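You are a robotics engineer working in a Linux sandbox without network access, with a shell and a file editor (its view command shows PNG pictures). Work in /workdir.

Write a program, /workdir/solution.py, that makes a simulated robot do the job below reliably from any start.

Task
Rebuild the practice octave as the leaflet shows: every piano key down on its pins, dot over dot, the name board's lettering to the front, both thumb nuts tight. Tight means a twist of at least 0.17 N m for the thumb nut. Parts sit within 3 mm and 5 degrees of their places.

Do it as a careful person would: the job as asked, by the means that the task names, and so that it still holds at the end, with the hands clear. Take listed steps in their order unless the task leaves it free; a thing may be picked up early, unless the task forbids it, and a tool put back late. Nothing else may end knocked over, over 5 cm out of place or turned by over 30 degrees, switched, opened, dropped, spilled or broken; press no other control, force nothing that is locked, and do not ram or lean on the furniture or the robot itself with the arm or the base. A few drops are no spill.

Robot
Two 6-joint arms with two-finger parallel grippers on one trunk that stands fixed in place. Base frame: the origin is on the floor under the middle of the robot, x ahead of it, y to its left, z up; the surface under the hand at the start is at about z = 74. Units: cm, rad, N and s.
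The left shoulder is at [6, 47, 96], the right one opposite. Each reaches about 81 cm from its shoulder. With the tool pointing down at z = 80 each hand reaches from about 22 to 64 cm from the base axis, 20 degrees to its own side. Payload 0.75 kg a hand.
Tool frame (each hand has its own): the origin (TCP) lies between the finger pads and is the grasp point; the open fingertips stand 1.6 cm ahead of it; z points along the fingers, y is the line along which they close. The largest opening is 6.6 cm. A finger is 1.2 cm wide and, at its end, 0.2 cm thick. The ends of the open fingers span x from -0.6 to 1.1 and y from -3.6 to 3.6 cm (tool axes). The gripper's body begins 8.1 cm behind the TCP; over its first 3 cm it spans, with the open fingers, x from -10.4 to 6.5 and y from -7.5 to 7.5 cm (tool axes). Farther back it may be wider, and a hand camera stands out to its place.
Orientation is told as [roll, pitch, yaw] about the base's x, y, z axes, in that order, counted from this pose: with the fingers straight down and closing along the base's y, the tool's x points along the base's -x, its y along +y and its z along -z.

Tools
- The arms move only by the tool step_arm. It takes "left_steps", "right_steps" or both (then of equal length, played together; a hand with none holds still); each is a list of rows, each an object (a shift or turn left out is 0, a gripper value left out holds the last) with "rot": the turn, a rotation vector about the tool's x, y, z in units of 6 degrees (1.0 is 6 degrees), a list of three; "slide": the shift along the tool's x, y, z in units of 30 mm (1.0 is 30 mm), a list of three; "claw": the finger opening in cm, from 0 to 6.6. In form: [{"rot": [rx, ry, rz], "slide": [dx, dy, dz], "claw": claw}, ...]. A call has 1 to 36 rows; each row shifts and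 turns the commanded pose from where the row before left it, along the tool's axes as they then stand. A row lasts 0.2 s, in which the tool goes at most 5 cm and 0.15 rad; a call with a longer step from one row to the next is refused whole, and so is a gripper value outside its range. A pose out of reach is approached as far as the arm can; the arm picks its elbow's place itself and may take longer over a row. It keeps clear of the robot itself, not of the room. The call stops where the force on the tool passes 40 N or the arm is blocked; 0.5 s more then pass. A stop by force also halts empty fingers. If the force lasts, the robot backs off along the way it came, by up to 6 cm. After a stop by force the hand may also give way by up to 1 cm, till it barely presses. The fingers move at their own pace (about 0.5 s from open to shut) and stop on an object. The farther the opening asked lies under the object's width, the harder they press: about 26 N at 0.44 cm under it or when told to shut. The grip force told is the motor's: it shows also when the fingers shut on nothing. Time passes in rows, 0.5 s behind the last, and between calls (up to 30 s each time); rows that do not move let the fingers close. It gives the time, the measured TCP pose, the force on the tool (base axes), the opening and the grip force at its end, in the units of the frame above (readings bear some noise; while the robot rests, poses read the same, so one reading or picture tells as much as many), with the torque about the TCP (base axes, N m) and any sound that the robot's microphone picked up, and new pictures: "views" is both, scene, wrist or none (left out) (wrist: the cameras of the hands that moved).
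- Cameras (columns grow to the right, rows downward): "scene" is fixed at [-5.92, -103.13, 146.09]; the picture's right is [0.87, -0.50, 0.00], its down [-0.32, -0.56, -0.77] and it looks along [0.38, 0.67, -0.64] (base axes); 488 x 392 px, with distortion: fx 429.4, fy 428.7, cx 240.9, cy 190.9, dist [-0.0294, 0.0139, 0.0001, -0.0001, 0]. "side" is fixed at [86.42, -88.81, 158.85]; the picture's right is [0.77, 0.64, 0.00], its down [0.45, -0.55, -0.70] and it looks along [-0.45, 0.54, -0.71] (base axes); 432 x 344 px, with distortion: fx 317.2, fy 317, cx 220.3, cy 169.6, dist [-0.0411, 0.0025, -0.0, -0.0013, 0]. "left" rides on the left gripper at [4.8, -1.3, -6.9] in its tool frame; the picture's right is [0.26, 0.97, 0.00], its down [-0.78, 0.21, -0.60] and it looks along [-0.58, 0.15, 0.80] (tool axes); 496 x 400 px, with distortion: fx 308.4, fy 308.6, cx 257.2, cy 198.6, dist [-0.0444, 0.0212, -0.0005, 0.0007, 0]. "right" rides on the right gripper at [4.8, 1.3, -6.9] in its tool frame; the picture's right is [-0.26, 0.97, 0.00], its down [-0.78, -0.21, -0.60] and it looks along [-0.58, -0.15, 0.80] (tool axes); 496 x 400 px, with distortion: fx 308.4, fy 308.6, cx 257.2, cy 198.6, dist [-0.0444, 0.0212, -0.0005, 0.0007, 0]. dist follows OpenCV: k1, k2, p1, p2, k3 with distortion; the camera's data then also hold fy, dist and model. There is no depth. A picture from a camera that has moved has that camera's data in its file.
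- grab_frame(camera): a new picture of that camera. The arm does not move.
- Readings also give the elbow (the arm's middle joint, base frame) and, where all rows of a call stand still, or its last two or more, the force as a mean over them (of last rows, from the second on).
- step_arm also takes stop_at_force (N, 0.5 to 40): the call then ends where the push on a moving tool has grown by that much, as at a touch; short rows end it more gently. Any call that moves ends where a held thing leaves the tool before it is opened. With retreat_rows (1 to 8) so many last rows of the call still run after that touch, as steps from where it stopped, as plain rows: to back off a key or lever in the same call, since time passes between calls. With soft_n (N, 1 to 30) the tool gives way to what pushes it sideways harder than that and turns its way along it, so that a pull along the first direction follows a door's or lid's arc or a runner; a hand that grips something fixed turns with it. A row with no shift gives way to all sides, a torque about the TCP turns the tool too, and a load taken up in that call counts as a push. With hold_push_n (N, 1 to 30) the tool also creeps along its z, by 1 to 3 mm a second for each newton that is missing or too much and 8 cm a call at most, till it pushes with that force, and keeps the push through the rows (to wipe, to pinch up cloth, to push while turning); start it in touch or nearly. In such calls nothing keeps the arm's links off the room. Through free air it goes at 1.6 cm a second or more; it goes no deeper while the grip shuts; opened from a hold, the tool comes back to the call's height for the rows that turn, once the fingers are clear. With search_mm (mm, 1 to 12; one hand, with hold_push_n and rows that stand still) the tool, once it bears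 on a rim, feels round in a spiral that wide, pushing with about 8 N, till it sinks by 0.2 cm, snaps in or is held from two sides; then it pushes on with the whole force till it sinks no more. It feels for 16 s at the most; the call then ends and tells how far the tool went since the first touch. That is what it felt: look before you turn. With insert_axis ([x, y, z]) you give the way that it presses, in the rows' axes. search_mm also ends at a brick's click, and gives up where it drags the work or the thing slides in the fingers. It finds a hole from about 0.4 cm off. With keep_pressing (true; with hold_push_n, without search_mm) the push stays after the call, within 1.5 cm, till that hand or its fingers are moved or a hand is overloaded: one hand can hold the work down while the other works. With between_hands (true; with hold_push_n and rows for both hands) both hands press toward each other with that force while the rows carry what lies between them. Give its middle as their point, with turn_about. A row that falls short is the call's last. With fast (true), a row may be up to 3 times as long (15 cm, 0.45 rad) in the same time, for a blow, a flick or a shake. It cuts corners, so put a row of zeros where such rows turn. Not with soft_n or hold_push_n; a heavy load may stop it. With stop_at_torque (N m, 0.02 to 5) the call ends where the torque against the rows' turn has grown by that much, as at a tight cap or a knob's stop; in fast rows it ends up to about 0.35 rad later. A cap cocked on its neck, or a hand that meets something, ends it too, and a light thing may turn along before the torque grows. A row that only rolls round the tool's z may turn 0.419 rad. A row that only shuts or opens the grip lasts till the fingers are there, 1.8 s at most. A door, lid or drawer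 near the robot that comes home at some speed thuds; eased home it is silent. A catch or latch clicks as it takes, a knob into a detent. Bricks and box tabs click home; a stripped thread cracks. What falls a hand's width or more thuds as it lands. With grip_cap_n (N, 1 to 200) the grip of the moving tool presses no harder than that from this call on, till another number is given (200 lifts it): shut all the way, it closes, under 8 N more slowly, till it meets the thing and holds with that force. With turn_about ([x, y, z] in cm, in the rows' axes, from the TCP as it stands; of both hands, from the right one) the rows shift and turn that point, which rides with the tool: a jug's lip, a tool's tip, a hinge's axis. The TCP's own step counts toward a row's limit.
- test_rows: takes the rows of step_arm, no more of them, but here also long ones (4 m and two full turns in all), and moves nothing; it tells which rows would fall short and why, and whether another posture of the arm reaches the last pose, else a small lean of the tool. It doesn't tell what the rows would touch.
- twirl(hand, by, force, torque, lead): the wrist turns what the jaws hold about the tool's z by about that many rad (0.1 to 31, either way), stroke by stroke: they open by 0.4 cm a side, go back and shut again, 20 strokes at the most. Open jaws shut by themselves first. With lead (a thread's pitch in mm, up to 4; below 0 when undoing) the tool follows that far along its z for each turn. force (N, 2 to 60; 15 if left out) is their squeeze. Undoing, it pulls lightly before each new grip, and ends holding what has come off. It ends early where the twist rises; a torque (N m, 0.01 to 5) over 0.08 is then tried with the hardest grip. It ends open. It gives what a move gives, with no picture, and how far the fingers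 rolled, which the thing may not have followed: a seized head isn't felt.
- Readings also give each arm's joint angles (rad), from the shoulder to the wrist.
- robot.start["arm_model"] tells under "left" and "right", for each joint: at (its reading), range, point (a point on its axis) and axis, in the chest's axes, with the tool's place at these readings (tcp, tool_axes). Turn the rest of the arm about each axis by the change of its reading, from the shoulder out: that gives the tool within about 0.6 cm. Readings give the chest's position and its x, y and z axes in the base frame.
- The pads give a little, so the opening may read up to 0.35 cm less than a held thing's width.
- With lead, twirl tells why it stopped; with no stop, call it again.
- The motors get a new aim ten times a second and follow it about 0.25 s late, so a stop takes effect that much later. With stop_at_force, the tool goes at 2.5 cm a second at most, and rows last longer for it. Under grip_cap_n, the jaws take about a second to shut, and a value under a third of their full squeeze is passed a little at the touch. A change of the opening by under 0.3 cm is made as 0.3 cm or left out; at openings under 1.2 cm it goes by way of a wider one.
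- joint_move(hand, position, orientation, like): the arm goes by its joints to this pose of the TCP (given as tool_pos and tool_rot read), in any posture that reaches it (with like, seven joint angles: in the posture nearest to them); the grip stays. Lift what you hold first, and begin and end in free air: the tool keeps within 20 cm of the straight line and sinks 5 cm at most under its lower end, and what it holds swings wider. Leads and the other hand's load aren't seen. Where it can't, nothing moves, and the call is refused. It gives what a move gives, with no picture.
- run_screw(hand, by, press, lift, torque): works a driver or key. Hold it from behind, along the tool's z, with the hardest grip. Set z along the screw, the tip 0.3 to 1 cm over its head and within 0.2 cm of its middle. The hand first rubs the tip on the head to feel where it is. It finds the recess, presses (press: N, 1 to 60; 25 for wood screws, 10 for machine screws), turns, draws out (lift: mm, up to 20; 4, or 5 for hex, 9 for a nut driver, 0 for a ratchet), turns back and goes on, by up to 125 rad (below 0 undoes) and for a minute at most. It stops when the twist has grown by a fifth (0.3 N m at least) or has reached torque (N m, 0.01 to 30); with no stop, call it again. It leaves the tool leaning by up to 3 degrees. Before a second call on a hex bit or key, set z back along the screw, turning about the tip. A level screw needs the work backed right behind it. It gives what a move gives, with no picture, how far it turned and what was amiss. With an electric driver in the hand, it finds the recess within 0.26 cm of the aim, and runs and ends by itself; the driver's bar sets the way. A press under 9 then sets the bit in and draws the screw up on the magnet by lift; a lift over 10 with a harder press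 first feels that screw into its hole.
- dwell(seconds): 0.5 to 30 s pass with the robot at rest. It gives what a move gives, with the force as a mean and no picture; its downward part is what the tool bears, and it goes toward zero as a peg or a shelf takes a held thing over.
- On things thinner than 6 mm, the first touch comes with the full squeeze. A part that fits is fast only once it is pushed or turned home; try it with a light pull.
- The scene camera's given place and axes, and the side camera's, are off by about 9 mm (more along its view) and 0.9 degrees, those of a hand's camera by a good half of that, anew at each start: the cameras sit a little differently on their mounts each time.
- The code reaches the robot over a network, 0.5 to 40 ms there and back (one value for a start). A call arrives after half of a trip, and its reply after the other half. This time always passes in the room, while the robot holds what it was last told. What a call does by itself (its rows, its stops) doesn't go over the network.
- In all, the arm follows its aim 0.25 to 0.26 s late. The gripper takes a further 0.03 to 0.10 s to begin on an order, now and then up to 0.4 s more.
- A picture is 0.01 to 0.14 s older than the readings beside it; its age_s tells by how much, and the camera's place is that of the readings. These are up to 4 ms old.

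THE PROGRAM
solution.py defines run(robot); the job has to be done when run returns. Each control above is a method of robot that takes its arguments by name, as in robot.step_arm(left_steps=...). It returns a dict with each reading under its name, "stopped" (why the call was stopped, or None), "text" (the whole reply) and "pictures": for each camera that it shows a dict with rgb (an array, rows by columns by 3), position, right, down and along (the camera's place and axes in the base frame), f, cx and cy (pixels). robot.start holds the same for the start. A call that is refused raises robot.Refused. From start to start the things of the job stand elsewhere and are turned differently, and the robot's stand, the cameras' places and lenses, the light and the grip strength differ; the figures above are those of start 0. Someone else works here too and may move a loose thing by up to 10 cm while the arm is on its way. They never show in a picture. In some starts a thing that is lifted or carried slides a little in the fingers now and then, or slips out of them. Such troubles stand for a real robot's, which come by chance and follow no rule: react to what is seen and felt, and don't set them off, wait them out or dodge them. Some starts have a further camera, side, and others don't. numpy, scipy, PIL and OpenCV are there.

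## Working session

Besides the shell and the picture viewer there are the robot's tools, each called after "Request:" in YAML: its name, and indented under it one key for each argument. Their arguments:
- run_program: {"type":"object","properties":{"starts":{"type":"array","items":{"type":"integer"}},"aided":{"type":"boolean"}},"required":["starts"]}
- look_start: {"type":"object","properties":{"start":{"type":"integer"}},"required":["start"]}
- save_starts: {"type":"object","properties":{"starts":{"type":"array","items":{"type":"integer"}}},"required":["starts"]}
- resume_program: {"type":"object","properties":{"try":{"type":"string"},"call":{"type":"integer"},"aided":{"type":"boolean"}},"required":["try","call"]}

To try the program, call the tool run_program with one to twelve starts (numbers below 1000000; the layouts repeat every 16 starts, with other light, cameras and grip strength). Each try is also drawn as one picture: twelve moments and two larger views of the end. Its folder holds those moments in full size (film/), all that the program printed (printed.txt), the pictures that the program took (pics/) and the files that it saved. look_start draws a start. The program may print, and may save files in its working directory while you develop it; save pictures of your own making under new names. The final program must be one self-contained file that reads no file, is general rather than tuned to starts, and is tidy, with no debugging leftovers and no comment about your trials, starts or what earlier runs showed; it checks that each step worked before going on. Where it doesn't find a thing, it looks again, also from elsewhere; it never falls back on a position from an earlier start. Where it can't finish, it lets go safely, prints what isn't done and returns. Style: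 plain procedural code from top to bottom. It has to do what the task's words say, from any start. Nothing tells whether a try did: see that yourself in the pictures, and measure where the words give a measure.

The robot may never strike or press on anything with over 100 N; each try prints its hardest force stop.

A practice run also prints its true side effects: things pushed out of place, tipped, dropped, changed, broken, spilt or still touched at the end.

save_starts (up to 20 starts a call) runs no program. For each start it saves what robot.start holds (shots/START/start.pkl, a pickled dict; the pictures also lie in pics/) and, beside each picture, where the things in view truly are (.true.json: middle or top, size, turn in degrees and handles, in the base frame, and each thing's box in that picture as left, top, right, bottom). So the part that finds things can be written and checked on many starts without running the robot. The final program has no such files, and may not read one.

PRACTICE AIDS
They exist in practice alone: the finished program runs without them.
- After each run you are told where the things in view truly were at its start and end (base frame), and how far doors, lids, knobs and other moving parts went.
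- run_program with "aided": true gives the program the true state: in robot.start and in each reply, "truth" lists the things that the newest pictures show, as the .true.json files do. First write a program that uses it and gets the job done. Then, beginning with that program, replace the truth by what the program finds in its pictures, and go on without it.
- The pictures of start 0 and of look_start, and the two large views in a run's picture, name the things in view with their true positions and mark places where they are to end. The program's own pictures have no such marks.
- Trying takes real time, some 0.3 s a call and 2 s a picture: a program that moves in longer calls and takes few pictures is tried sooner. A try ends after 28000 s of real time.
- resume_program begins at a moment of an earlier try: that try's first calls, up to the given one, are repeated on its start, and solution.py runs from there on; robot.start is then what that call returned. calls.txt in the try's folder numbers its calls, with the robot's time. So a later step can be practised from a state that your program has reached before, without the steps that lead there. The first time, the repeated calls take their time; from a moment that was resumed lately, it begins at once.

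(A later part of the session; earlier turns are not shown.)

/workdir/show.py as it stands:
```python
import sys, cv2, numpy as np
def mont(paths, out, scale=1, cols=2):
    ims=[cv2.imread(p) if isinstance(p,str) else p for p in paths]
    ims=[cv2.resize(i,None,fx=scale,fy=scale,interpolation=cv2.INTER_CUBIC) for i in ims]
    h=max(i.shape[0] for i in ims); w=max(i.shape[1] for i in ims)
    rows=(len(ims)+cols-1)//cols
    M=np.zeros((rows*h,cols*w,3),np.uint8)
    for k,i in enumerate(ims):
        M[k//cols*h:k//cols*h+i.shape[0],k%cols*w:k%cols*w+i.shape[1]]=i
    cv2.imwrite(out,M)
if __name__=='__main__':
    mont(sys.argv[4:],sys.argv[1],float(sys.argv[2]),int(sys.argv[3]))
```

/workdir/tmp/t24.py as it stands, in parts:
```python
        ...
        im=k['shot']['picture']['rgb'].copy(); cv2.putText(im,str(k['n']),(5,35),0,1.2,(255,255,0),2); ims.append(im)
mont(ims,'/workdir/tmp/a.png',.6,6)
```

Request:
run_program:
  starts: [109,112,99,101,102,103,110,145]

```text
start 109: the program ran to its end; ended at 1933 s after 945 calls; force stops 0; side effects: none; picture: runs/028_start109/film.png
truly, at the start (base frame, cm): red dot piano key middle [39.8, -26.6, 74.9], turned -92.0 degrees; orange dot piano key middle [40.3, 27.4, 74.9], turned -89.0 degrees; yellow dot piano key middle [42.7, -37.4, 74.9], turned -89.0 degrees; green dot piano key middle [40.4, 11.3, 74.9], turned -89.0 degrees; teal dot piano key middle [39.8, 37.4, 74.9], turned -86.0 degrees; blue dot piano key middle [48.1, -50.0, 74.9], turned -92.0 degrees; purple dot piano key middle [43.8, 21.7, 74.9], turned -87.0 degrees; pink dot piano key middle [41.3, -32.1, 74.9], turned -95.0 degrees; black piano key middle [45.1, 31.6, 75.5], turned -91.0 degrees; black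 piano key middle [46.6, 17.0, 75.5], turned -90.0 degrees; black piano key middle [51.3, -20.7, 75.5], turned -94.0 degrees; black piano key middle [41.9, -43.4, 75.5], turned 82.0 degrees; black piano key middle [44.5, 44.1, 75.5], turned -103.0 degrees; cheek block middle [71.0, 15.1, 76.2], turned -166.0 degrees; cheek block middle [68.3, -6.9, 76.2], turned -65.0 degrees; front strip middle [60.7, 22.4, 75.1], turned -89.0 degrees
truly, at the end (base frame, cm): red dot piano key middle [41.5, 5.3, 77.8], turned -89.0 degrees; orange dot piano key middle [41.5, 2.9, 77.8], turned -89.0 degrees; yellow dot piano key middle [41.5, 0.6, 77.8], turned -89.0 degrees; green dot piano key middle [41.7, -1.8, 77.8], turned -89.0 degrees; teal dot piano key middle [41.7, -4.1, 77.8], turned -89.0 degrees; blue dot piano key middle [41.6, -6.5, 77.8], turned -89.0 degrees; purple dot piano key middle [41.7, -8.8, 77.8], turned -89.0 degrees; pink dot piano key middle [41.8, -11.2, 77.8], turned -89.0 degrees; black piano key middle [43.7, 1.5, 78.4], turned -89.0 degrees; black piano key middle [43.9, -2.6, 78.4], turned -89.0 degrees; black piano key middle [44.0, -5.2, 78.4], turned -89.0 degrees; black piano key middle [44.1, -7.9, 78.4], turned -89.0 degrees; black piano key middle [43.7, 4.4, 78.4], turned -89.0 degrees; cheek block middle [34.4, 7.6, 77.9], turned -89.0 degrees; cheek block middle [34.8, -13.8, 77.9], turned -89.0 degrees; front strip middle [27.8, -3.2, 76.8], turned -89.0 degrees
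Setback: the orange key slipped out of the hand.
Setback: the orange key is not where it was.
The octave is rebuilt and both thumb nuts are tight.

start 112: the program ran to its end; ended at 1904 s after 889 calls; force stops 0; side effects: none; picture: runs/028_start112/film.png
truly, at the start (base frame, cm): red dot piano key middle [34.3, -47.0, 74.9], turned -85.0 degrees; orange dot piano key middle [37.2, 6.7, 74.9], turned -91.0 degrees; yellow dot piano key middle [32.8, -57.8, 74.9], turned -92.0 degrees; green dot piano key middle [33.0, -7.0, 74.9], turned -89.0 degrees; teal dot piano key middle [33.5, 16.4, 74.9], turned -92.0 degrees; blue dot piano key middle [33.9, -71.8, 74.9], turned -61.0 degrees; purple dot piano key middle [29.0, 0.6, 74.9], turned -91.0 degrees; pink dot piano key middle [34.5, -52.1, 74.9], turned -90.0 degrees; black piano key middle [36.6, 11.0, 75.5], turned -90.0 degrees; black piano key middle [34.3, -3.2, 75.5], turned -90.0 degrees; black piano key middle [34.1, -39.8, 75.5], turned -89.0 degrees; black piano key middle [36.0, -62.2, 75.5], turned -90.0 degrees; black piano key middle [34.1, 22.9, 75.5], turned -80.0 degrees; cheek block middle [54.9, -34.6, 76.2], turned 14.0 degrees; cheek block middle [62.0, -51.5, 76.2], turned 170.0 degrees; front strip middle [58.0, -2.3, 75.1], turned -88.0 degrees
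truly, at the end (base frame, cm): red dot piano key middle [36.2, -17.0, 77.8], turned -91.0 degrees; orange dot piano key middle [36.1, -19.3, 77.8], turned -91.0 degrees; yellow dot piano key middle [36.2, -21.7, 77.8], turned -91.0 degrees; green dot piano key middle [36.2, -24.0, 77.8], turned -90.0 degrees; teal dot piano key middle [36.2, -26.4, 77.8], turned -91.0 degrees; blue dot piano key middle [36.1, -28.7, 77.8], turned -90.0 degrees; purple dot piano key middle [36.0, -31.1, 77.8], turned -90.0 degrees; pink dot piano key middle [36.0, -33.4, 77.8], turned -91.0 degrees; black piano key middle [38.4, -20.8, 78.4], turned -91.0 degrees; black piano key middle [38.4, -24.9, 78.4], turned -90.0 degrees; black piano key middle [38.4, -27.6, 78.4], turned -91.0 degrees; black piano key middle [38.4, -30.2, 78.4], turned -91.0 degrees; black piano key middle [38.4, -18.0, 78.4], turned -91.0 degrees; cheek block middle [29.2, -14.4, 77.9], turned -91.0 degrees; cheek block middle [29.0, -35.8, 77.9], turned -91.0 degrees; front strip middle [22.3, -25.0, 76.8], turned 89.0 degrees
Setback: the black key slipped out of the hand.
Setback: the name board is not where it was.
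Setback: the front strip slipped out of the hand.
Setback: the name board slipped out of the hand.
Setback: the name board slipped out of the hand.
The octave is rebuilt and both thumb nuts are tight.

start 99: the program ran to its end; ended at 1739 s after 847 calls; force stops 0; side effects: none; picture: runs/028_start99/film.png
truly, at the start (base frame, cm): red dot piano key middle [37.3, -35.9, 74.9], turned -86.0 degrees; orange dot piano key middle [41.6, 16.7, 74.9], turned -90.0 degrees; yellow dot piano key middle [40.7, -46.3, 74.9], turned -85.0 degrees; green dot piano key middle [41.1, 1.2, 74.9], turned -91.0 degrees; teal dot piano key middle [43.6, 27.3, 74.9], turned -96.0 degrees; blue dot piano key middle [46.2, -57.6, 74.9], turned -92.0 degrees; purple dot piano key middle [35.4, 11.7, 74.9], turned -94.0 degrees; pink dot piano key middle [35.1, -40.7, 74.9], turned -90.0 degrees; black piano key middle [39.3, 22.3, 75.5], turned -88.0 degrees; black piano key middle [45.2, 5.9, 75.5], turned -94.0 degrees; black piano key middle [39.0, -30.6, 75.5], turned -95.0 degrees; black piano key middle [38.0, -51.8, 75.5], turned -95.0 degrees; black piano key middle [44.1, 36.0, 75.5], turned -79.0 degrees; cheek block middle [61.6, -8.2, 76.2], turned 85.0 degrees; cheek block middle [61.5, -24.8, 76.2], turned 78.0 degrees; front strip middle [68.3, 20.4, 75.1], turned -64.0 degrees
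truly, at the end (base frame, cm): red dot piano key middle [38.3, -8.7, 77.8], turned -91.0 degrees; orange dot piano key middle [38.3, -11.0, 77.8], turned -91.0 degrees; yellow dot piano key middle [38.2, -13.4, 77.8], turned -91.0 degrees; green dot piano key middle [38.3, -15.7, 77.8], turned -91.0 degrees; teal dot piano key middle [38.2, -18.1, 77.8], turned -91.0 degrees; blue dot piano key middle [38.1, -20.5, 77.8], turned -91.0 degrees; purple dot piano key middle [38.1, -22.8, 77.8], turned -91.0 degrees; pink dot piano key middle [38.1, -25.1, 77.8], turned -91.0 degrees; black piano key middle [40.5, -12.5, 78.4], turned -91.0 degrees; black piano key middle [40.5, -16.6, 78.4], turned -91.0 degrees; black piano key middle [40.5, -19.3, 78.4], turned -91.0 degrees; black piano key middle [40.4, -22.0, 78.4], turned -91.0 degrees; black piano key middle [40.7, -9.7, 78.4], turned -91.0 degrees; cheek block middle [31.3, -6.0, 77.9], turned -91.0 degrees; cheek block middle [31.0, -27.5, 77.9], turned -91.0 degrees; front strip middle [24.4, -16.6, 76.8], turned -91.0 degrees
Setback: the pink key slipped out of the hand.
The octave is rebuilt and both thumb nuts are tight.

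start 101: the program ran to its end; ended at 2154 s after 997 calls; force stops 0; side effects: none; picture: runs/028_start101/film.png
truly, at the start (base frame, cm): red dot piano key middle [38.8, -35.6, 74.9], turned -88.0 degrees; orange dot piano key middle [39.6, 15.7, 74.9], turned -90.0 degrees; yellow dot piano key middle [37.4, -46.0, 74.9], turned -88.0 degrees; green dot piano key middle [39.4, 2.4, 74.9], turned -86.0 degrees; teal dot piano key middle [35.9, 27.5, 74.9], turned -96.0 degrees; blue dot piano key middle [34.8, -55.8, 74.9], turned -89.0 degrees; purple dot piano key middle [38.0, 11.8, 74.9], turned -90.0 degrees; pink dot piano key middle [37.5, -40.7, 74.9], turned -90.0 degrees; black piano key middle [38.4, 21.4, 75.5], turned -84.0 degrees; black piano key middle [41.0, 6.7, 75.5], turned -89.0 degrees; black piano key middle [47.8, -30.2, 75.5], turned -87.0 degrees; black piano key middle [39.4, -51.4, 75.5], turned -87.0 degrees; black piano key middle [46.6, 35.0, 75.5], turned -83.0 degrees; cheek block middle [62.6, -6.4, 76.2], turned -151.0 degrees; cheek block middle [63.6, -21.1, 76.2], turned 48.0 degrees; front strip middle [55.6, 17.3, 75.1], turned -86.0 degrees
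truly, at the end (base frame, cm): red dot piano key middle [36.6, -7.8, 77.8], turned -90.0 degrees; orange dot piano key middle [36.6, -10.1, 77.8], turned -90.0 degrees; yellow dot piano key middle [36.6, -12.5, 77.8], turned -91.0 degrees; green dot piano key middle [36.6, -14.9, 77.8], turned -91.0 degrees; teal dot piano key middle [36.6, -17.2, 77.8], turned -90.0 degrees; blue dot piano key middle [36.5, -19.5, 77.8], turned -90.0 degrees; purple dot piano key middle [36.5, -21.9, 77.8], turned -90.0 degrees; pink dot piano key middle [36.5, -24.2, 77.8], turned -90.0 degrees; black piano key middle [38.9, -11.5, 78.4], turned -90.0 degrees; black piano key middle [38.9, -15.7, 78.4], turned -91.0 degrees; black piano key middle [38.9, -18.3, 78.4], turned -91.0 degrees; black piano key middle [38.7, -21.1, 78.4], turned -91.0 degrees; black piano key middle [39.0, -8.7, 78.4], turned -90.0 degrees; cheek block middle [29.6, -5.2, 77.9], turned -90.0 degrees; cheek block middle [29.4, -26.7, 77.9], turned -91.0 degrees; front strip middle [22.7, -16.0, 76.8], turned -90.0 degrees
Setback: the black key slipped out of the hand.
Setback: the black key slipped out of the hand.
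Setback: the black key slipped out of the hand.
Setback: the black key is not where it was.
The octave is rebuilt and both thumb nuts are tight.

start 102: the program ran to its end; ended at 1831 s after 867 calls; force stops 0; side effects: none; picture: runs/028_start102/film.png
truly, at the start (base frame, cm): red dot piano key middle [34.6, -36.8, 74.9], turned -96.0 degrees; orange dot piano key middle [37.4, 18.1, 74.9], turned -89.0 degrees; yellow dot piano key middle [37.2, -48.2, 74.9], turned -91.0 degrees; green dot piano key middle [36.5, 0.9, 74.9], turned -91.0 degrees; teal dot piano key middle [38.0, 27.5, 74.9], turned -90.0 degrees; blue dot piano key middle [39.5, -57.3, 74.9], turned -94.0 degrees; purple dot piano key middle [41.1, 11.0, 74.9], turned -88.0 degrees; pink dot piano key middle [35.8, -42.3, 74.9], turned -91.0 degrees; black piano key middle [38.7, 23.0, 75.5], turned -91.0 degrees; black piano key middle [39.2, 5.7, 75.5], turned -83.0 degrees; black piano key middle [44.6, -30.0, 75.5], turned -89.0 degrees; black piano key middle [39.5, -52.0, 75.5], turned -91.0 degrees; black piano key middle [50.8, 32.6, 75.5], turned -96.0 degrees; cheek block middle [62.0, -9.3, 76.2], turned 22.0 degrees; cheek block middle [67.5, -51.8, 76.2], turned -80.0 degrees; front strip middle [32.8, 39.3, 75.1], turned 179.0 degrees
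truly, at the end (base frame, cm): red dot piano key middle [37.6, -7.9, 77.8], turned -91.0 degrees; orange dot piano key middle [37.5, -10.2, 77.8], turned -91.0 degrees; yellow dot piano key middle [37.6, -12.6, 77.8], turned -90.0 degrees; green dot piano key middle [37.7, -15.0, 77.8], turned -91.0 degrees; teal dot piano key middle [37.6, -17.3, 77.8], turned -91.0 degrees; blue dot piano key middle [37.6, -19.6, 77.8], turned -90.0 degrees; purple dot piano key middle [37.5, -22.0, 77.8], turned -91.0 degrees; pink dot piano key middle [37.6, -24.3, 77.8], turned -90.0 degrees; black piano key middle [39.9, -11.7, 78.4], turned -91.0 degrees; black piano key middle [39.9, -15.8, 78.4], turned -91.0 degrees; black piano key middle [39.9, -18.5, 78.4], turned -91.0 degrees; black piano key middle [39.9, -21.2, 78.4], turned -90.0 degrees; black piano key middle [39.9, -8.9, 78.4], turned -91.0 degrees; cheek block middle [30.6, -5.3, 77.9], turned -91.0 degrees; cheek block middle [30.4, -26.8, 77.9], turned -91.0 degrees; front strip middle [23.7, -15.9, 76.8], turned -91.0 degrees
Setback: the cheek block slipped out of the hand.
The octave is rebuilt and both thumb nuts are tight.

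start 103: the program ran to its end; ended at 1741 s after 831 calls; force stops 0; side effects: none; picture: runs/028_start103/film.png
truly, at the start (base frame, cm): red dot piano key middle [38.0, -36.5, 74.9], turned -90.0 degrees; orange dot piano key middle [35.1, 17.9, 74.9], turned -92.0 degrees; yellow dot piano key middle [39.3, -47.9, 74.9], turned -87.0 degrees; green dot piano key middle [34.2, 2.8, 74.9], turned -91.0 degrees; teal dot piano key middle [37.9, 26.4, 74.9], turned -90.0 degrees; blue dot piano key middle [37.8, -61.7, 74.9], turned -102.0 degrees; purple dot piano key middle [34.7, 11.7, 74.9], turned -95.0 degrees; pink dot piano key middle [38.3, -41.1, 74.9], turned -88.0 degrees; black piano key middle [39.4, 22.2, 75.5], turned -90.0 degrees; black piano key middle [39.4, 6.8, 75.5], turned -90.0 degrees; black piano key middle [37.3, -30.9, 75.5], turned -89.0 degrees; black piano key middle [41.7, -53.6, 75.5], turned -91.0 degrees; black piano key middle [31.7, 36.2, 75.5], turned -86.0 degrees; cheek block middle [61.1, -3.9, 76.2], turned 135.0 degrees; cheek block middle [67.6, -30.5, 76.2], turned 0.0 degrees; front strip middle [55.0, 17.1, 75.1], turned -92.0 degrees
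truly, at the end (base frame, cm): red dot piano key middle [36.9, -7.9, 77.8], turned -91.0 degrees; orange dot piano key middle [36.8, -10.2, 77.8], turned -91.0 degrees; yellow dot piano key middle [36.9, -12.6, 77.8], turned -91.0 degrees; green dot piano key middle [37.0, -15.0, 77.8], turned -91.0 degrees; teal dot piano key middle [37.0, -17.3, 77.8], turned -91.0 degrees; blue dot piano key middle [36.9, -19.6, 77.8], turned -91.0 degrees; purple dot piano key middle [36.8, -22.0, 77.8], turned -91.0 degrees; pink dot piano key middle [36.7, -24.4, 77.8], turned -91.0 degrees; black piano key middle [39.3, -11.7, 78.4], turned -91.0 degrees; black piano key middle [39.1, -15.8, 78.4], turned -91.0 degrees; black piano key middle [39.1, -18.5, 78.4], turned -91.0 degrees; black piano key middle [39.1, -21.2, 78.4], turned -91.0 degrees; black piano key middle [39.3, -8.9, 78.4], turned -91.0 degrees; cheek block middle [30.1, -5.3, 77.9], turned -91.0 degrees; cheek block middle [29.7, -26.8, 77.9], turned -91.0 degrees; front strip middle [23.1, -15.8, 76.8], turned -91.0 degrees
Setback: the pink key is not where it was.
The octave is rebuilt and both thumb nuts are tight.

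start 110: the program ran to its end; ended at 2062 s after 966 calls; force stops 0; side effects: none; picture: runs/028_start110/film.png
truly, at the start (base frame, cm): red dot piano key middle [38.6, -35.9, 74.9], turned -91.0 degrees; orange dot piano key middle [42.2, 17.5, 74.9], turned -90.0 degrees; yellow dot piano key middle [39.1, -47.6, 74.9], turned -86.0 degrees; green dot piano key middle [34.3, 1.1, 74.9], turned -88.0 degrees; teal dot piano key middle [40.2, 27.3, 74.9], turned -97.0 degrees; blue dot piano key middle [39.7, -59.6, 74.9], turned -74.0 degrees; purple dot piano key middle [42.0, 12.0, 74.9], turned 92.0 degrees; pink dot piano key middle [39.9, -41.7, 74.9], turned -85.0 degrees; black piano key middle [39.8, 21.7, 75.5], turned -92.0 degrees; black piano key middle [38.3, 7.5, 75.5], turned -93.0 degrees; black piano key middle [34.3, -29.3, 75.5], turned -90.0 degrees; black piano key middle [38.8, -52.2, 75.5], turned -88.0 degrees; black piano key middle [46.1, 37.3, 75.5], turned 99.0 degrees; cheek block middle [62.4, -4.8, 76.2], turned 98.0 degrees; cheek block middle [78.6, -42.4, 76.2], turned 169.0 degrees; front strip middle [68.6, 12.4, 75.1], turned -89.0 degrees
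truly, at the end (base frame, cm): red dot piano key middle [36.1, -6.8, 77.8], turned -90.0 degrees; orange dot piano key middle [36.0, -9.1, 77.8], turned -90.0 degrees; yellow dot piano key middle [36.0, -11.5, 77.8], turned -90.0 degrees; green dot piano key middle [36.2, -13.8, 77.8], turned -90.0 degrees; teal dot piano key middle [36.2, -16.2, 77.8], turned -90.0 degrees; blue dot piano key middle [36.1, -18.5, 77.8], turned -90.0 degrees; purple dot piano key middle [36.0, -20.9, 77.8], turned -90.0 degrees; pink dot piano key middle [36.0, -23.3, 77.8], turned -90.0 degrees; black piano key middle [38.4, -10.6, 78.4], turned -91.0 degrees; black piano key middle [38.4, -14.7, 78.4], turned -90.0 degrees; black piano key middle [38.4, -17.4, 78.4], turned -90.0 degrees; black piano key middle [38.4, -20.0, 78.4], turned -90.0 degrees; black piano key middle [38.4, -7.8, 78.4], turned -90.0 degrees; cheek block middle [29.1, -4.3, 77.9], turned -90.0 degrees; cheek block middle [29.1, -25.7, 77.9], turned -90.0 degrees; front strip middle [22.3, -15.0, 76.8], turned 90.0 degrees
Setback: the purple key slipped out of the hand.
Setback: the black key slipped out of the hand.
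Setback: the black key slipped out of the hand.
The octave is rebuilt and both thumb nuts are tight.

start 145: the program ran to its end; ended at 1745 s after 848 calls; force stops 0; side effects: none; picture: runs/028_start145/film.png
truly, at the start (base frame, cm): red dot piano key middle [34.9, -36.5, 74.9], turned -86.0 degrees; orange dot piano key middle [37.0, 16.3, 74.9], turned -90.0 degrees; yellow dot piano key middle [38.2, -47.7, 74.9], turned -82.0 degrees; green dot piano key middle [40.9, -0.1, 74.9], turned -91.0 degrees; teal dot piano key middle [35.6, 28.2, 74.9], turned -90.0 degrees; blue dot piano key middle [42.1, -61.2, 74.9], turned -91.0 degrees; purple dot piano key middle [36.6, 11.8, 74.9], turned -87.0 degrees; pink dot piano key middle [38.1, -41.7, 74.9], turned -92.0 degrees; black piano key middle [37.5, 23.3, 75.5], turned -83.0 degrees; black piano key middle [38.6, 6.0, 75.5], turned -89.0 degrees; black piano key middle [41.9, -31.7, 75.5], turned -89.0 degrees; black piano key middle [44.7, -54.6, 75.5], turned 89.0 degrees; black piano key middle [36.4, 33.2, 75.5], turned -84.0 degrees; cheek block middle [67.6, 6.4, 76.2], turned 163.0 degrees; cheek block middle [58.3, -28.8, 76.2], turned 161.0 degrees; front strip middle [56.0, 17.0, 75.1], turned -91.0 degrees
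truly, at the end (base frame, cm): red dot piano key middle [37.7, -7.9, 77.8], turned -91.0 degrees; orange dot piano key middle [37.7, -10.3, 77.8], turned -91.0 degrees; yellow dot piano key middle [37.7, -12.6, 77.8], turned -90.0 degrees; green dot piano key middle [37.7, -14.9, 77.8], turned -91.0 degrees; teal dot piano key middle [37.7, -17.3, 77.8], turned -91.0 degrees; blue dot piano key middle [37.6, -19.6, 77.8], turned -91.0 degrees; purple dot piano key middle [37.6, -22.0, 77.8], turned -91.0 degrees; pink dot piano key middle [37.5, -24.4, 77.8], turned -91.0 degrees; black piano key middle [39.9, -11.7, 78.4], turned -91.0 degrees; black piano key middle [39.9, -15.8, 78.4], turned -91.0 degrees; black piano key middle [40.0, -18.5, 78.4], turned -91.0 degrees; black piano key middle [40.0, -21.2, 78.4], turned -91.0 degrees; black piano key middle [40.0, -8.9, 78.4], turned -90.0 degrees; cheek block middle [30.8, -5.3, 77.9], turned -91.0 degrees; cheek block middle [30.4, -26.8, 77.9], turned -90.0 degrees; front strip middle [23.9, -15.9, 76.8], turned -91.0 degrees
Setback: the yellow key is not where it was.
The octave is rebuilt and both thumb nuts are tight.
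```

```bash
cd /workdir
mkdir -p tmp/src_v28; cp src/*.py tmp/src_v28/; cat tmp/camp.txt | cut -c1-220; cat tmp/camp.log; sed -n 40,47p tmp/ps.txt; for s in 109 112 99 101 102 103 110 145; do echo "$s: $(grep -E '\] tight' runs/028_start$s/notes.txt | awk '{printf "%s ", $4}')"; done
```

```text
1005 13 ok   0)] calls 887 real 294 setbacks 2 
1006 14 ok   0)] calls 852 real 185 setbacks 2 
1007 15 ok   0)] calls 740 real 166 setbacks 1 
1008 0 ok   0)] calls 846 real 236 setbacks 2 
1009 1 ok   0)] calls 843 real 243 setbacks 2 
1010 2 ok   0)] calls 844 real 300 setbacks 2 
1011 3 ok   0)] calls 825 real 220 setbacks 1 
1012 4 ok   0)] calls 802 real 240 setbacks 2 
1013 5 ok   0)] calls 847 real 217 setbacks 2 
1014 6 ok   0)] calls 897 real 237 setbacks 2 
1015 7 ok   0)] calls 853 real 204 setbacks 2 
1016 8 ok   0)] calls 797 real 240 setbacks 2 
1017 9 FAIL ne] calls 620 real 272 setbacks 12 ['Setback: the hands cannot get at the front strip.', 'Not done: front strip, name board, rail, thumb nut, thumb nut.']
1018 10 FAIL ne] calls 763 real 306 setbacks 12 ['Setback: the grip missed the front strip.', 'Not done: front strip, name board, rail, thumb nut, thumb nut.']
1019 11 ok   0)] calls 804 real 248 setbacks 2 
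%CPU   RSS COMMAND
%CPU   RSS COMMAND
109: 0.24 0.26 0.29 0.33 0.18 0.23 0.3 0.29 
112: 0.21 0.33 0.37 0.38 0.48 
99: 0.19 0.27 0.34 0.21 0.28 0.31 
101: 0.23 0.26 0.24 0.23 0.26 0.25 0.24 0.26 0.2 0.21 0.22 0.28 0.31 0.31 0.28 
102: 0.21 0.2 0.25 0.29 0.33 0.25 0.26 0.33 
103: 0.26 0.25 0.27 0.34 0.23 0.23 0.41 
110: 0.32 0.37 0.2 0.34 0.34 
145: 0.17 0.24 0.27 0.31 0.2 0.33 0.33 
```

```bash
cd /workdir; cat > endviews.py <<'EOF'
# last review views of runs: python endviews.py RUN "[starts]" [which]
import sys, glob, cv2, numpy as np
from show import mont
run=int(sys.argv[1]); ims=[]; which=eval(sys.argv[3]) if len(sys.argv)>3 else (-4,-1)
for s in eval(sys.argv[2]):
    fs=sorted((f for f in glob.glob(f'runs/{run:03d}_start{s}/pics/*.png') if 'left' in f or 'right' in f),key=lambda f:int(f.split('/')[-1].split('_')[0]))
    for k in which:
        im=cv2.rotate(cv2.imread(fs[k]),cv2.ROTATE_180); cv2.putText(im,str(s),(5,35),0,1.2,(0,255,255),2); ims.append(im)
mont(ims,'/workdir/tmp/a.png',float(sys.argv[4]) if len(sys.argv)>4 else .8,4)
EOF
ls runs/028_start109/pics | tail -6; python endviews.py 28 "[109,112,99,101,102,103,110,145]"
```

```text
978_right.json
978_right.png
986_right.json
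986_right.png
998_right.json
998_right.png
```

View /workdir/tmp/a.png

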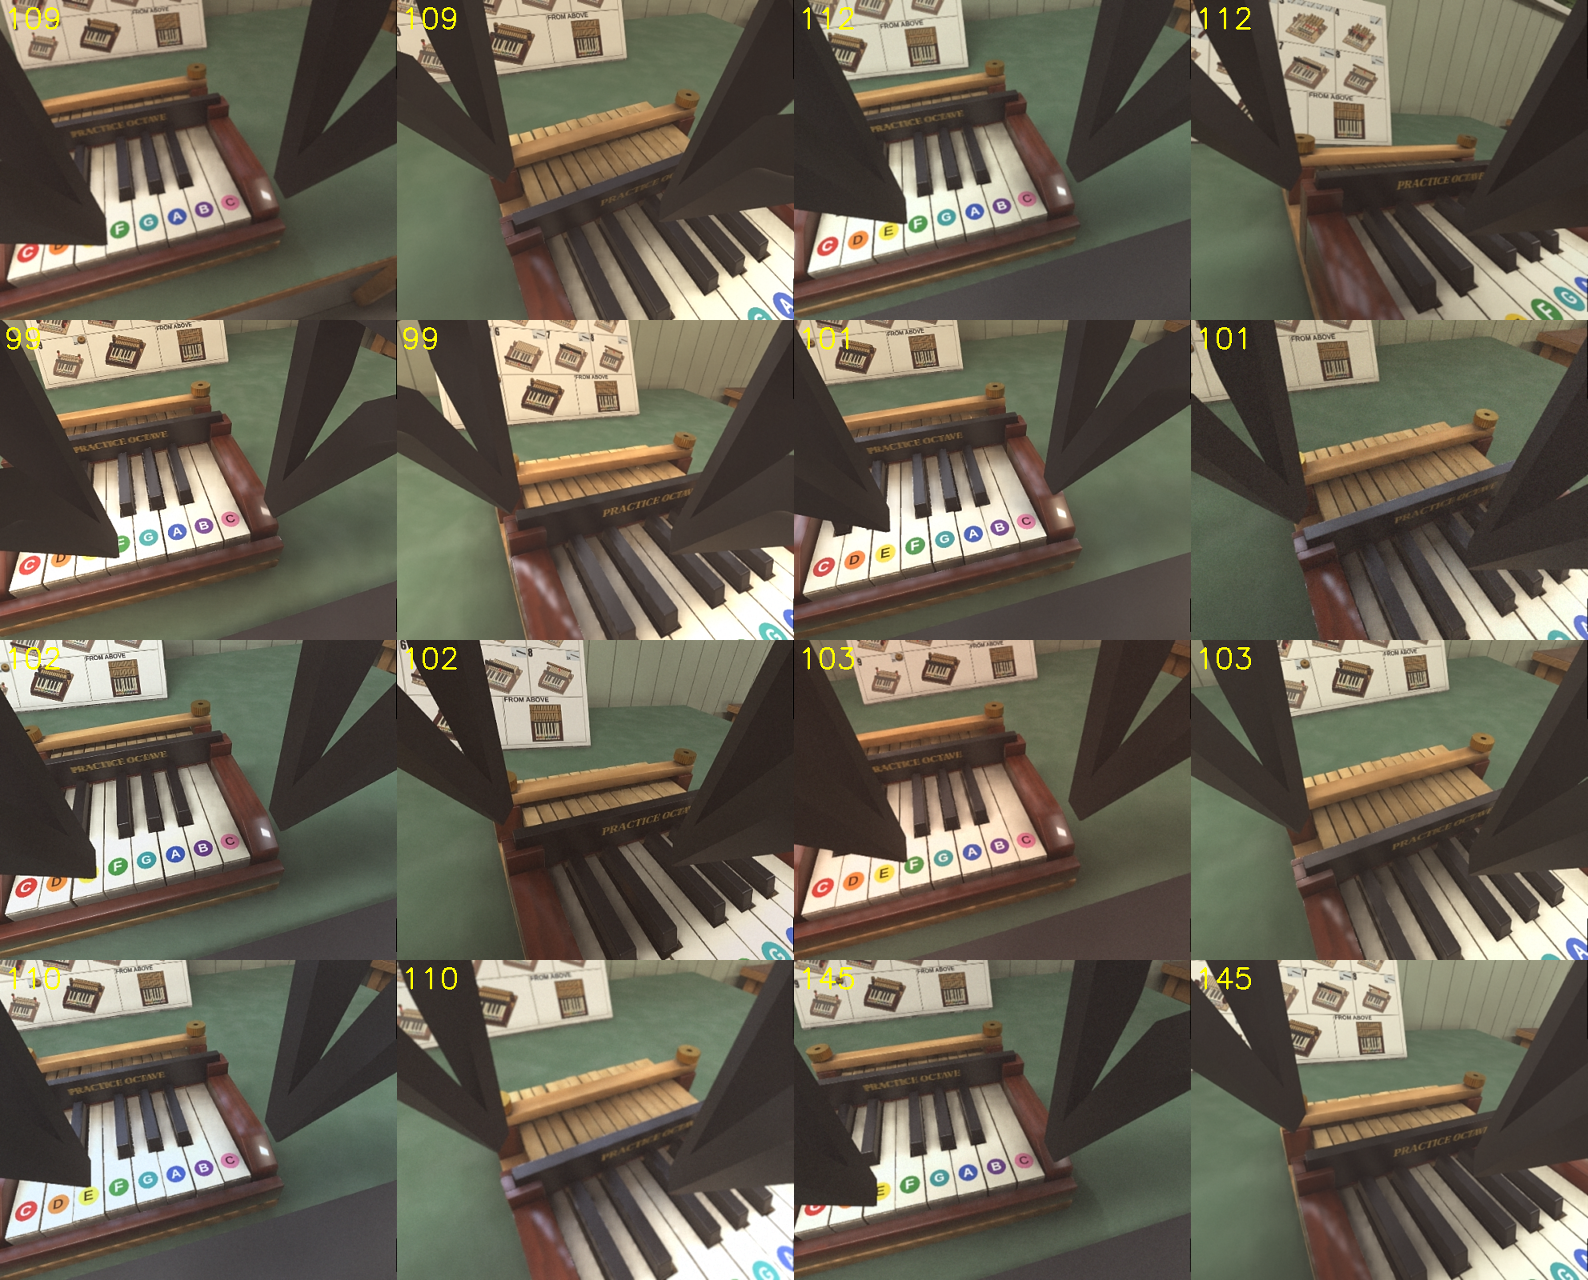

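```bash
cd /workdir && cat tmp/camp.txt | tail -50; ps aux | grep camp | head; cat nt.sh; cat mk.sh; cat camp.py
```

```text
1005 13 ok   0)] calls 887 real 294 setbacks 2 
1006 14 ok   0)] calls 852 real 185 setbacks 2 
1007 15 ok   0)] calls 740 real 166 setbacks 1 
1008 0 ok   0)] calls 846 real 236 setbacks 2 
1009 1 ok   0)] calls 843 real 243 setbacks 2 
1010 2 ok   0)] calls 844 real 300 setbacks 2 
1011 3 ok   0)] calls 825 real 220 setbacks 1 
1012 4 ok   0)] calls 802 real 240 setbacks 2 
1013 5 ok   0)] calls 847 real 217 setbacks 2 
1014 6 ok   0)] calls 897 real 237 setbacks 2 
1015 7 ok   0)] calls 853 real 204 setbacks 2 
1016 8 ok   0)] calls 797 real 240 setbacks 2 
1017 9 FAIL ne] calls 620 real 272 setbacks 12 ['Setback: the hands cannot get at the front strip.', 'Not done: front strip, name board, rail, thumb nut, thumb nut.']
1018 10 FAIL ne] calls 763 real 306 setbacks 12 ['Setback: the grip missed the front strip.', 'Not done: front strip, name board, rail, thumb nut, thumb nut.']
1019 11 ok   0)] calls 804 real 248 setbacks 2 
agent    17552  0.0  0.0   7696  3284 ?        S    22:12   0:00 timeout 1500 python mock.py 12 1020 {'drop': {21: 5, 23: 2}, 'put': {9: flat_pose(33.69,17.63,74,-0.152)}} /workdir/tmp/camp_1005.py
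agent    17647  0.0  0.0   4320  2672 ?        S    22:22   0:00 grep camp
# nt.sh RUN START from to [grep pattern]
awk -v a=$3 -v b=$4 '{n=substr($1,2)+0; if (n>=a && n<=b) print}' runs/$(printf %03d $1)_start$2/notes.txt | grep -v "! stops so far[^(]*$" | grep -E "${5:-.}" | sed 's/array(//g; s/  */ /g; s/\[ /[/g; s/ \]/]/g; s/ t=[0-9]*//' | cut -c1-${W:-170}
# mk.sh "LAYOUT SEED events" ... : mock runs, two at a time
cd /workdir; for j in "$@"; do echo "$j"; done | xargs -P2 -I{} -d'\n' bash -c 'read l s e <<< "{}"; OMP_NUM_THREADS=1 timeout 1500 python mock.py $l $s "${e:-dict()}" $FILE > tmp/m$s.txt 2>&1'
for j in "$@"; do read l s e <<< "$j"; echo "== $l $s: $(grep -v '^[0-9]*$' tmp/m$s.txt | uniq | tail -n ${N:-8} | cut -c1-${W:-130})"; done
# mock campaign: python camp.py SEED0 N [step] ; random drops and one moved part; summary lines in tmp/camp.txt
import subprocess, shutil
from dev import *
LAY=pickle.load(open('/workdir/tmp/layouts.pkl','rb'))
s0,n=int(sys.argv[1]),int(sys.argv[2]); step=int(sys.argv[3]) if len(sys.argv)>3 else 1
for seed in range(s0,s0+n*step,step):
    if os.path.exists('tmp/stop'): break
    rng=np.random.default_rng(seed); L=seed%16; f,poses=LAY[L]; parts=make_parts(); frame=make_part('frame','fixed',frame_solids())
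    ev={'drop':{int(g):int(rng.integers(1,7)) for g in rng.choice(np.r_[1:27,14:27],2)}}
    k=int(rng.choice(np.r_[0:20,13:20]))
    for _ in range(200):
        a=shifted(poses[k],np.r_[rng.uniform(-7,7,2),0])@flat_pose(0,0,0,rng.normal(0,.15)); o=footprint(parts[k].form,a,.8)
        r=min(np.hypot(a[0,3]-6,a[1,3]-y) for y in (47,-47))
        if r<max(70,min(np.hypot(poses[k][0,3]-6,poses[k][1,3]-y) for y in (47,-47))) and o[:,0,0].min()>19 and o[:,0,0].max()<78 and o[:,0,1].max()<55 and all(cv2.intersectConvexConvex(o,footprint(p.form,b))[0]<=0 for j,(p,b) in enumerate(zip(parts+[frame],list(poses)+[f])) if j!=k):
            ev['put']={k:'flat_pose(%.2f,%.2f,74,%.3f)'%(*a[:2,3],yaw_of(a))}; break
    e=str(ev).replace("'flat","flat").replace(")'",")")
    shutil.copy('tmp/camp_sol.py',f'tmp/camp_{s0}.py')
    r=subprocess.run(['timeout','1500','python','mock.py',str(L),str(seed),e,f'/workdir/tmp/camp_{s0}.py'],capture_output=True,text=True,env={**os.environ,'OMP_NUM_THREADS':'1','OPENBLAS_NUM_THREADS':'1'})
    t=r.stdout+r.stderr; open(f'tmp/m{seed}.txt','w').write(e+'\n'+t); lines=t.strip().split('\n')
    ok='is rebuilt' in t and 'placed 20' in t
    print(seed,L,'ok  ' if ok else 'FAIL',lines[-1][-22:],'setbacks',t.count('Setback'),'' if ok else lines[-3:-1],file=open('tmp/camp.txt','a'))
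    if ok and t.count('Setback')<5: shutil.rmtree(f'runs/900_start{seed}')
```

```bash
cd /workdir && for s in 1017 1018; do echo == $s; grep -v '^[0-9]*$' tmp/m$s.txt | uniq | cut -c1-220; done; echo; tail -5 tmp/m1020.txt; tail -5 runs/900_start1020/notes.txt | cut -c1-200
```

```text
== 1017
{'drop': {26: 3, 23: 5}, 'put': {19: flat_pose(63.25,-39.32,74,-1.346)}}
   <mock 507> DROP front strip [ 22.421 -12.544  79.902]
   <mock 507> front strip fell [-0.897 -0.199 -5.352 -0.064 -1.569 -0.073] up [-0.  1.  0.]
Setback: the front strip slipped out of the hand.
Setback: the hands cannot get at the front strip.
Not done: front strip, name board, rail, thumb nut, thumb nut.
mock: placed 15 nuts [None, None] calls 620 real 272
== 1018
{'drop': {22: 1, 24: 3}, 'put': {17: flat_pose(63.29,-49.06,74,0.848)}}
   <mock 478> DROP cheek block [39.025 -0.004 78.987]
   <mock 478> cheek block fell [-0.011 -0.019 -4.987 -0.    -0.     0.087] up [ 0. -0.  1.]
Setback: the cheek block slipped out of the hand.
   <mock 521> DROP front strip [35.644 -1.782 86.78 ]
   <mock 521> front strip fell [-0.706 -1.002 -7.22  -0.252  1.527 -0.382] up [-0.425  0.905  0.036]
Setback: the front strip slipped out of the hand.
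   <mock 598> hit green key -0.31 0
   <mock 598> hit teal key -0.32 0
Setback: the front strip is not all the way down.
   <mock 607> hit green key -0.2 0
   <mock 607> hit teal key -0.21 0
   <mock 608> hit teal key -0.31 0.11
   <mock 608> hit front strip 0.21 -0.42
   <mock 609> green key fell [ 1.083  0.331  0.232  0.005  0.01  -0.001] up [-0.003  0.005  1.   ]
   <mock 609> hit green key -0.51 0
   <mock 609> hit teal key -0.44 0
Setback: the grip missed the front strip.
   <mock 625> hit green key -0.29 0
   <mock 625> hit teal key -0.37 0
   <mock 626> hit yellow key 1.3 -0.22
   <mock 626> hit teal key -0.29 0.44
   <mock 626> hit front strip 0.2 -0.41
   <mock 627> green key fell [ 1.096  0.001 -0.009 -0.022 -0.    -0.001] up [-0.002 -0.017  1.   ]
   <mock 627> hit green key -0.41 0
   <mock 627> hit teal key -0.37 0
Setback: the grip missed the front strip.
   <mock 643> hit teal key -0.22 0
   <mock 643> hit green key -0.34 0
   <mock 644> hit green key -0.34 0.48
   <mock 644> hit front strip 0.2 -0.43
   <mock 645> teal key fell [1.17  0.064 0.078 0.    0.018 0.017] up [-0.013  0.     1.   ]
   <mock 645> hit green key -0.34 0
   <mock 645> hit teal key -0.45 0
Setback: the grip missed the front strip.
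   <mock 661> hit green key -0.36 0
   <mock 662> hit front strip 0.18 -0.44
   <mock 663> green key fell [ 1.066  0.017  0.017  0.02   0.    -0.002] up [-0.002  0.003  1.   ]
   <mock 663> hit green key -0.57 0
Setback: the grip missed the front strip.
   <mock 679> hit teal key -0.23 0
   <mock 679> hit green key -0.5 0
   <mock 680> hit green key -0.26 0.27
   <mock 695> hit green key -0.34 0.19
   <mock 695> hit teal key -0.23 0.3
   <mock 696> hit green key -0.47 0
   <mock 696> hit teal key -0.4 0
Setback: the front strip is not all the way down.
   <mock 705> hit teal key -0.34 0
   <mock 705> hit green key -0.35 0
   <mock 706> hit green key -0.35 0.64
   <mock 706> hit front strip 0.22 -0.4
   <mock 707> teal key fell [ 1.053  0.009 -0.163  0.004  0.014 -0.024] up [-0.014  0.004  1.   ]
   <mock 707> hit green key -0.35 0
   <mock 707> hit teal key -0.71 0
Setback: the grip missed the front strip.
   <mock 723> hit teal key -0.45 0
   <mock 723> hit green key -0.37 0
   <mock 724> hit yellow key 1.34 -0.33
   <mock 724> hit teal key -0.33 0.34
   <mock 724> hit front strip 0.2 -0.35
   <mock 725> green key fell [ 1.044 -0.047 -0.017  0.02   0.005 -0.002] up [-0.001  0.023  1.   ]
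   <mock 725> hit green key -0.39 0
   <mock 725> hit teal key -0.57 0
Setback: the grip missed the front strip.
   <mock 741> hit teal key -0.3 0
   <mock 741> hit green key -0.49 0
   <mock 742> hit green key -0.49 0.28
   <mock 742> hit front strip 0.2 -0.41
   <mock 743> teal key fell [ 1.059 -0.072 -0.136  0.004  0.017  0.014] up [-0.016  0.009  1.   ]
   <mock 743> hit green key -0.49 0
   <mock 743> hit teal key -0.42 0
Setback: the grip missed the front strip.
   <mock 759> hit teal key -0.44 0
   <mock 759> hit green key -0.22 0
   <mock 760> hit green key -0.22 0.54
   <mock 760> hit front strip 0.2 -0.42
   <mock 761> teal key fell [ 1.074 -0.166 -0.361 -0.01   0.025 -0.006] up [-0.019 -0.002  1.   ]
   <mock 761> hit green key -0.22 0
   <mock 761> hit teal key -0.41 0
Setback: the grip missed the front strip.
Not done: front strip, name board, rail, thumb nut, thumb nut.
mock: placed 13 nuts [None, None] calls 763 real 306

[854 t=1674] sought front strip True 0.42 [18.396  4.235 74.657  0.028  0.035  1.42 ]
[854 t=1674] == front strip left 8.47 -0.6 -0.6 True
[856 t=1678] sight front strip left 0.24 0.04 126.0 [ 0.099 -0.143 -0.    -0.     0.     0.002] [-0.002 -0.004 -0.062 -0.001 -0.     0.   ]
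[856 t=1678] SETBACK the front strip is not where it was
[856 t=1678] checkpoint 844 MBtail: cannot open 'tmp/m1020.txt' for reading: No such file or directory
```

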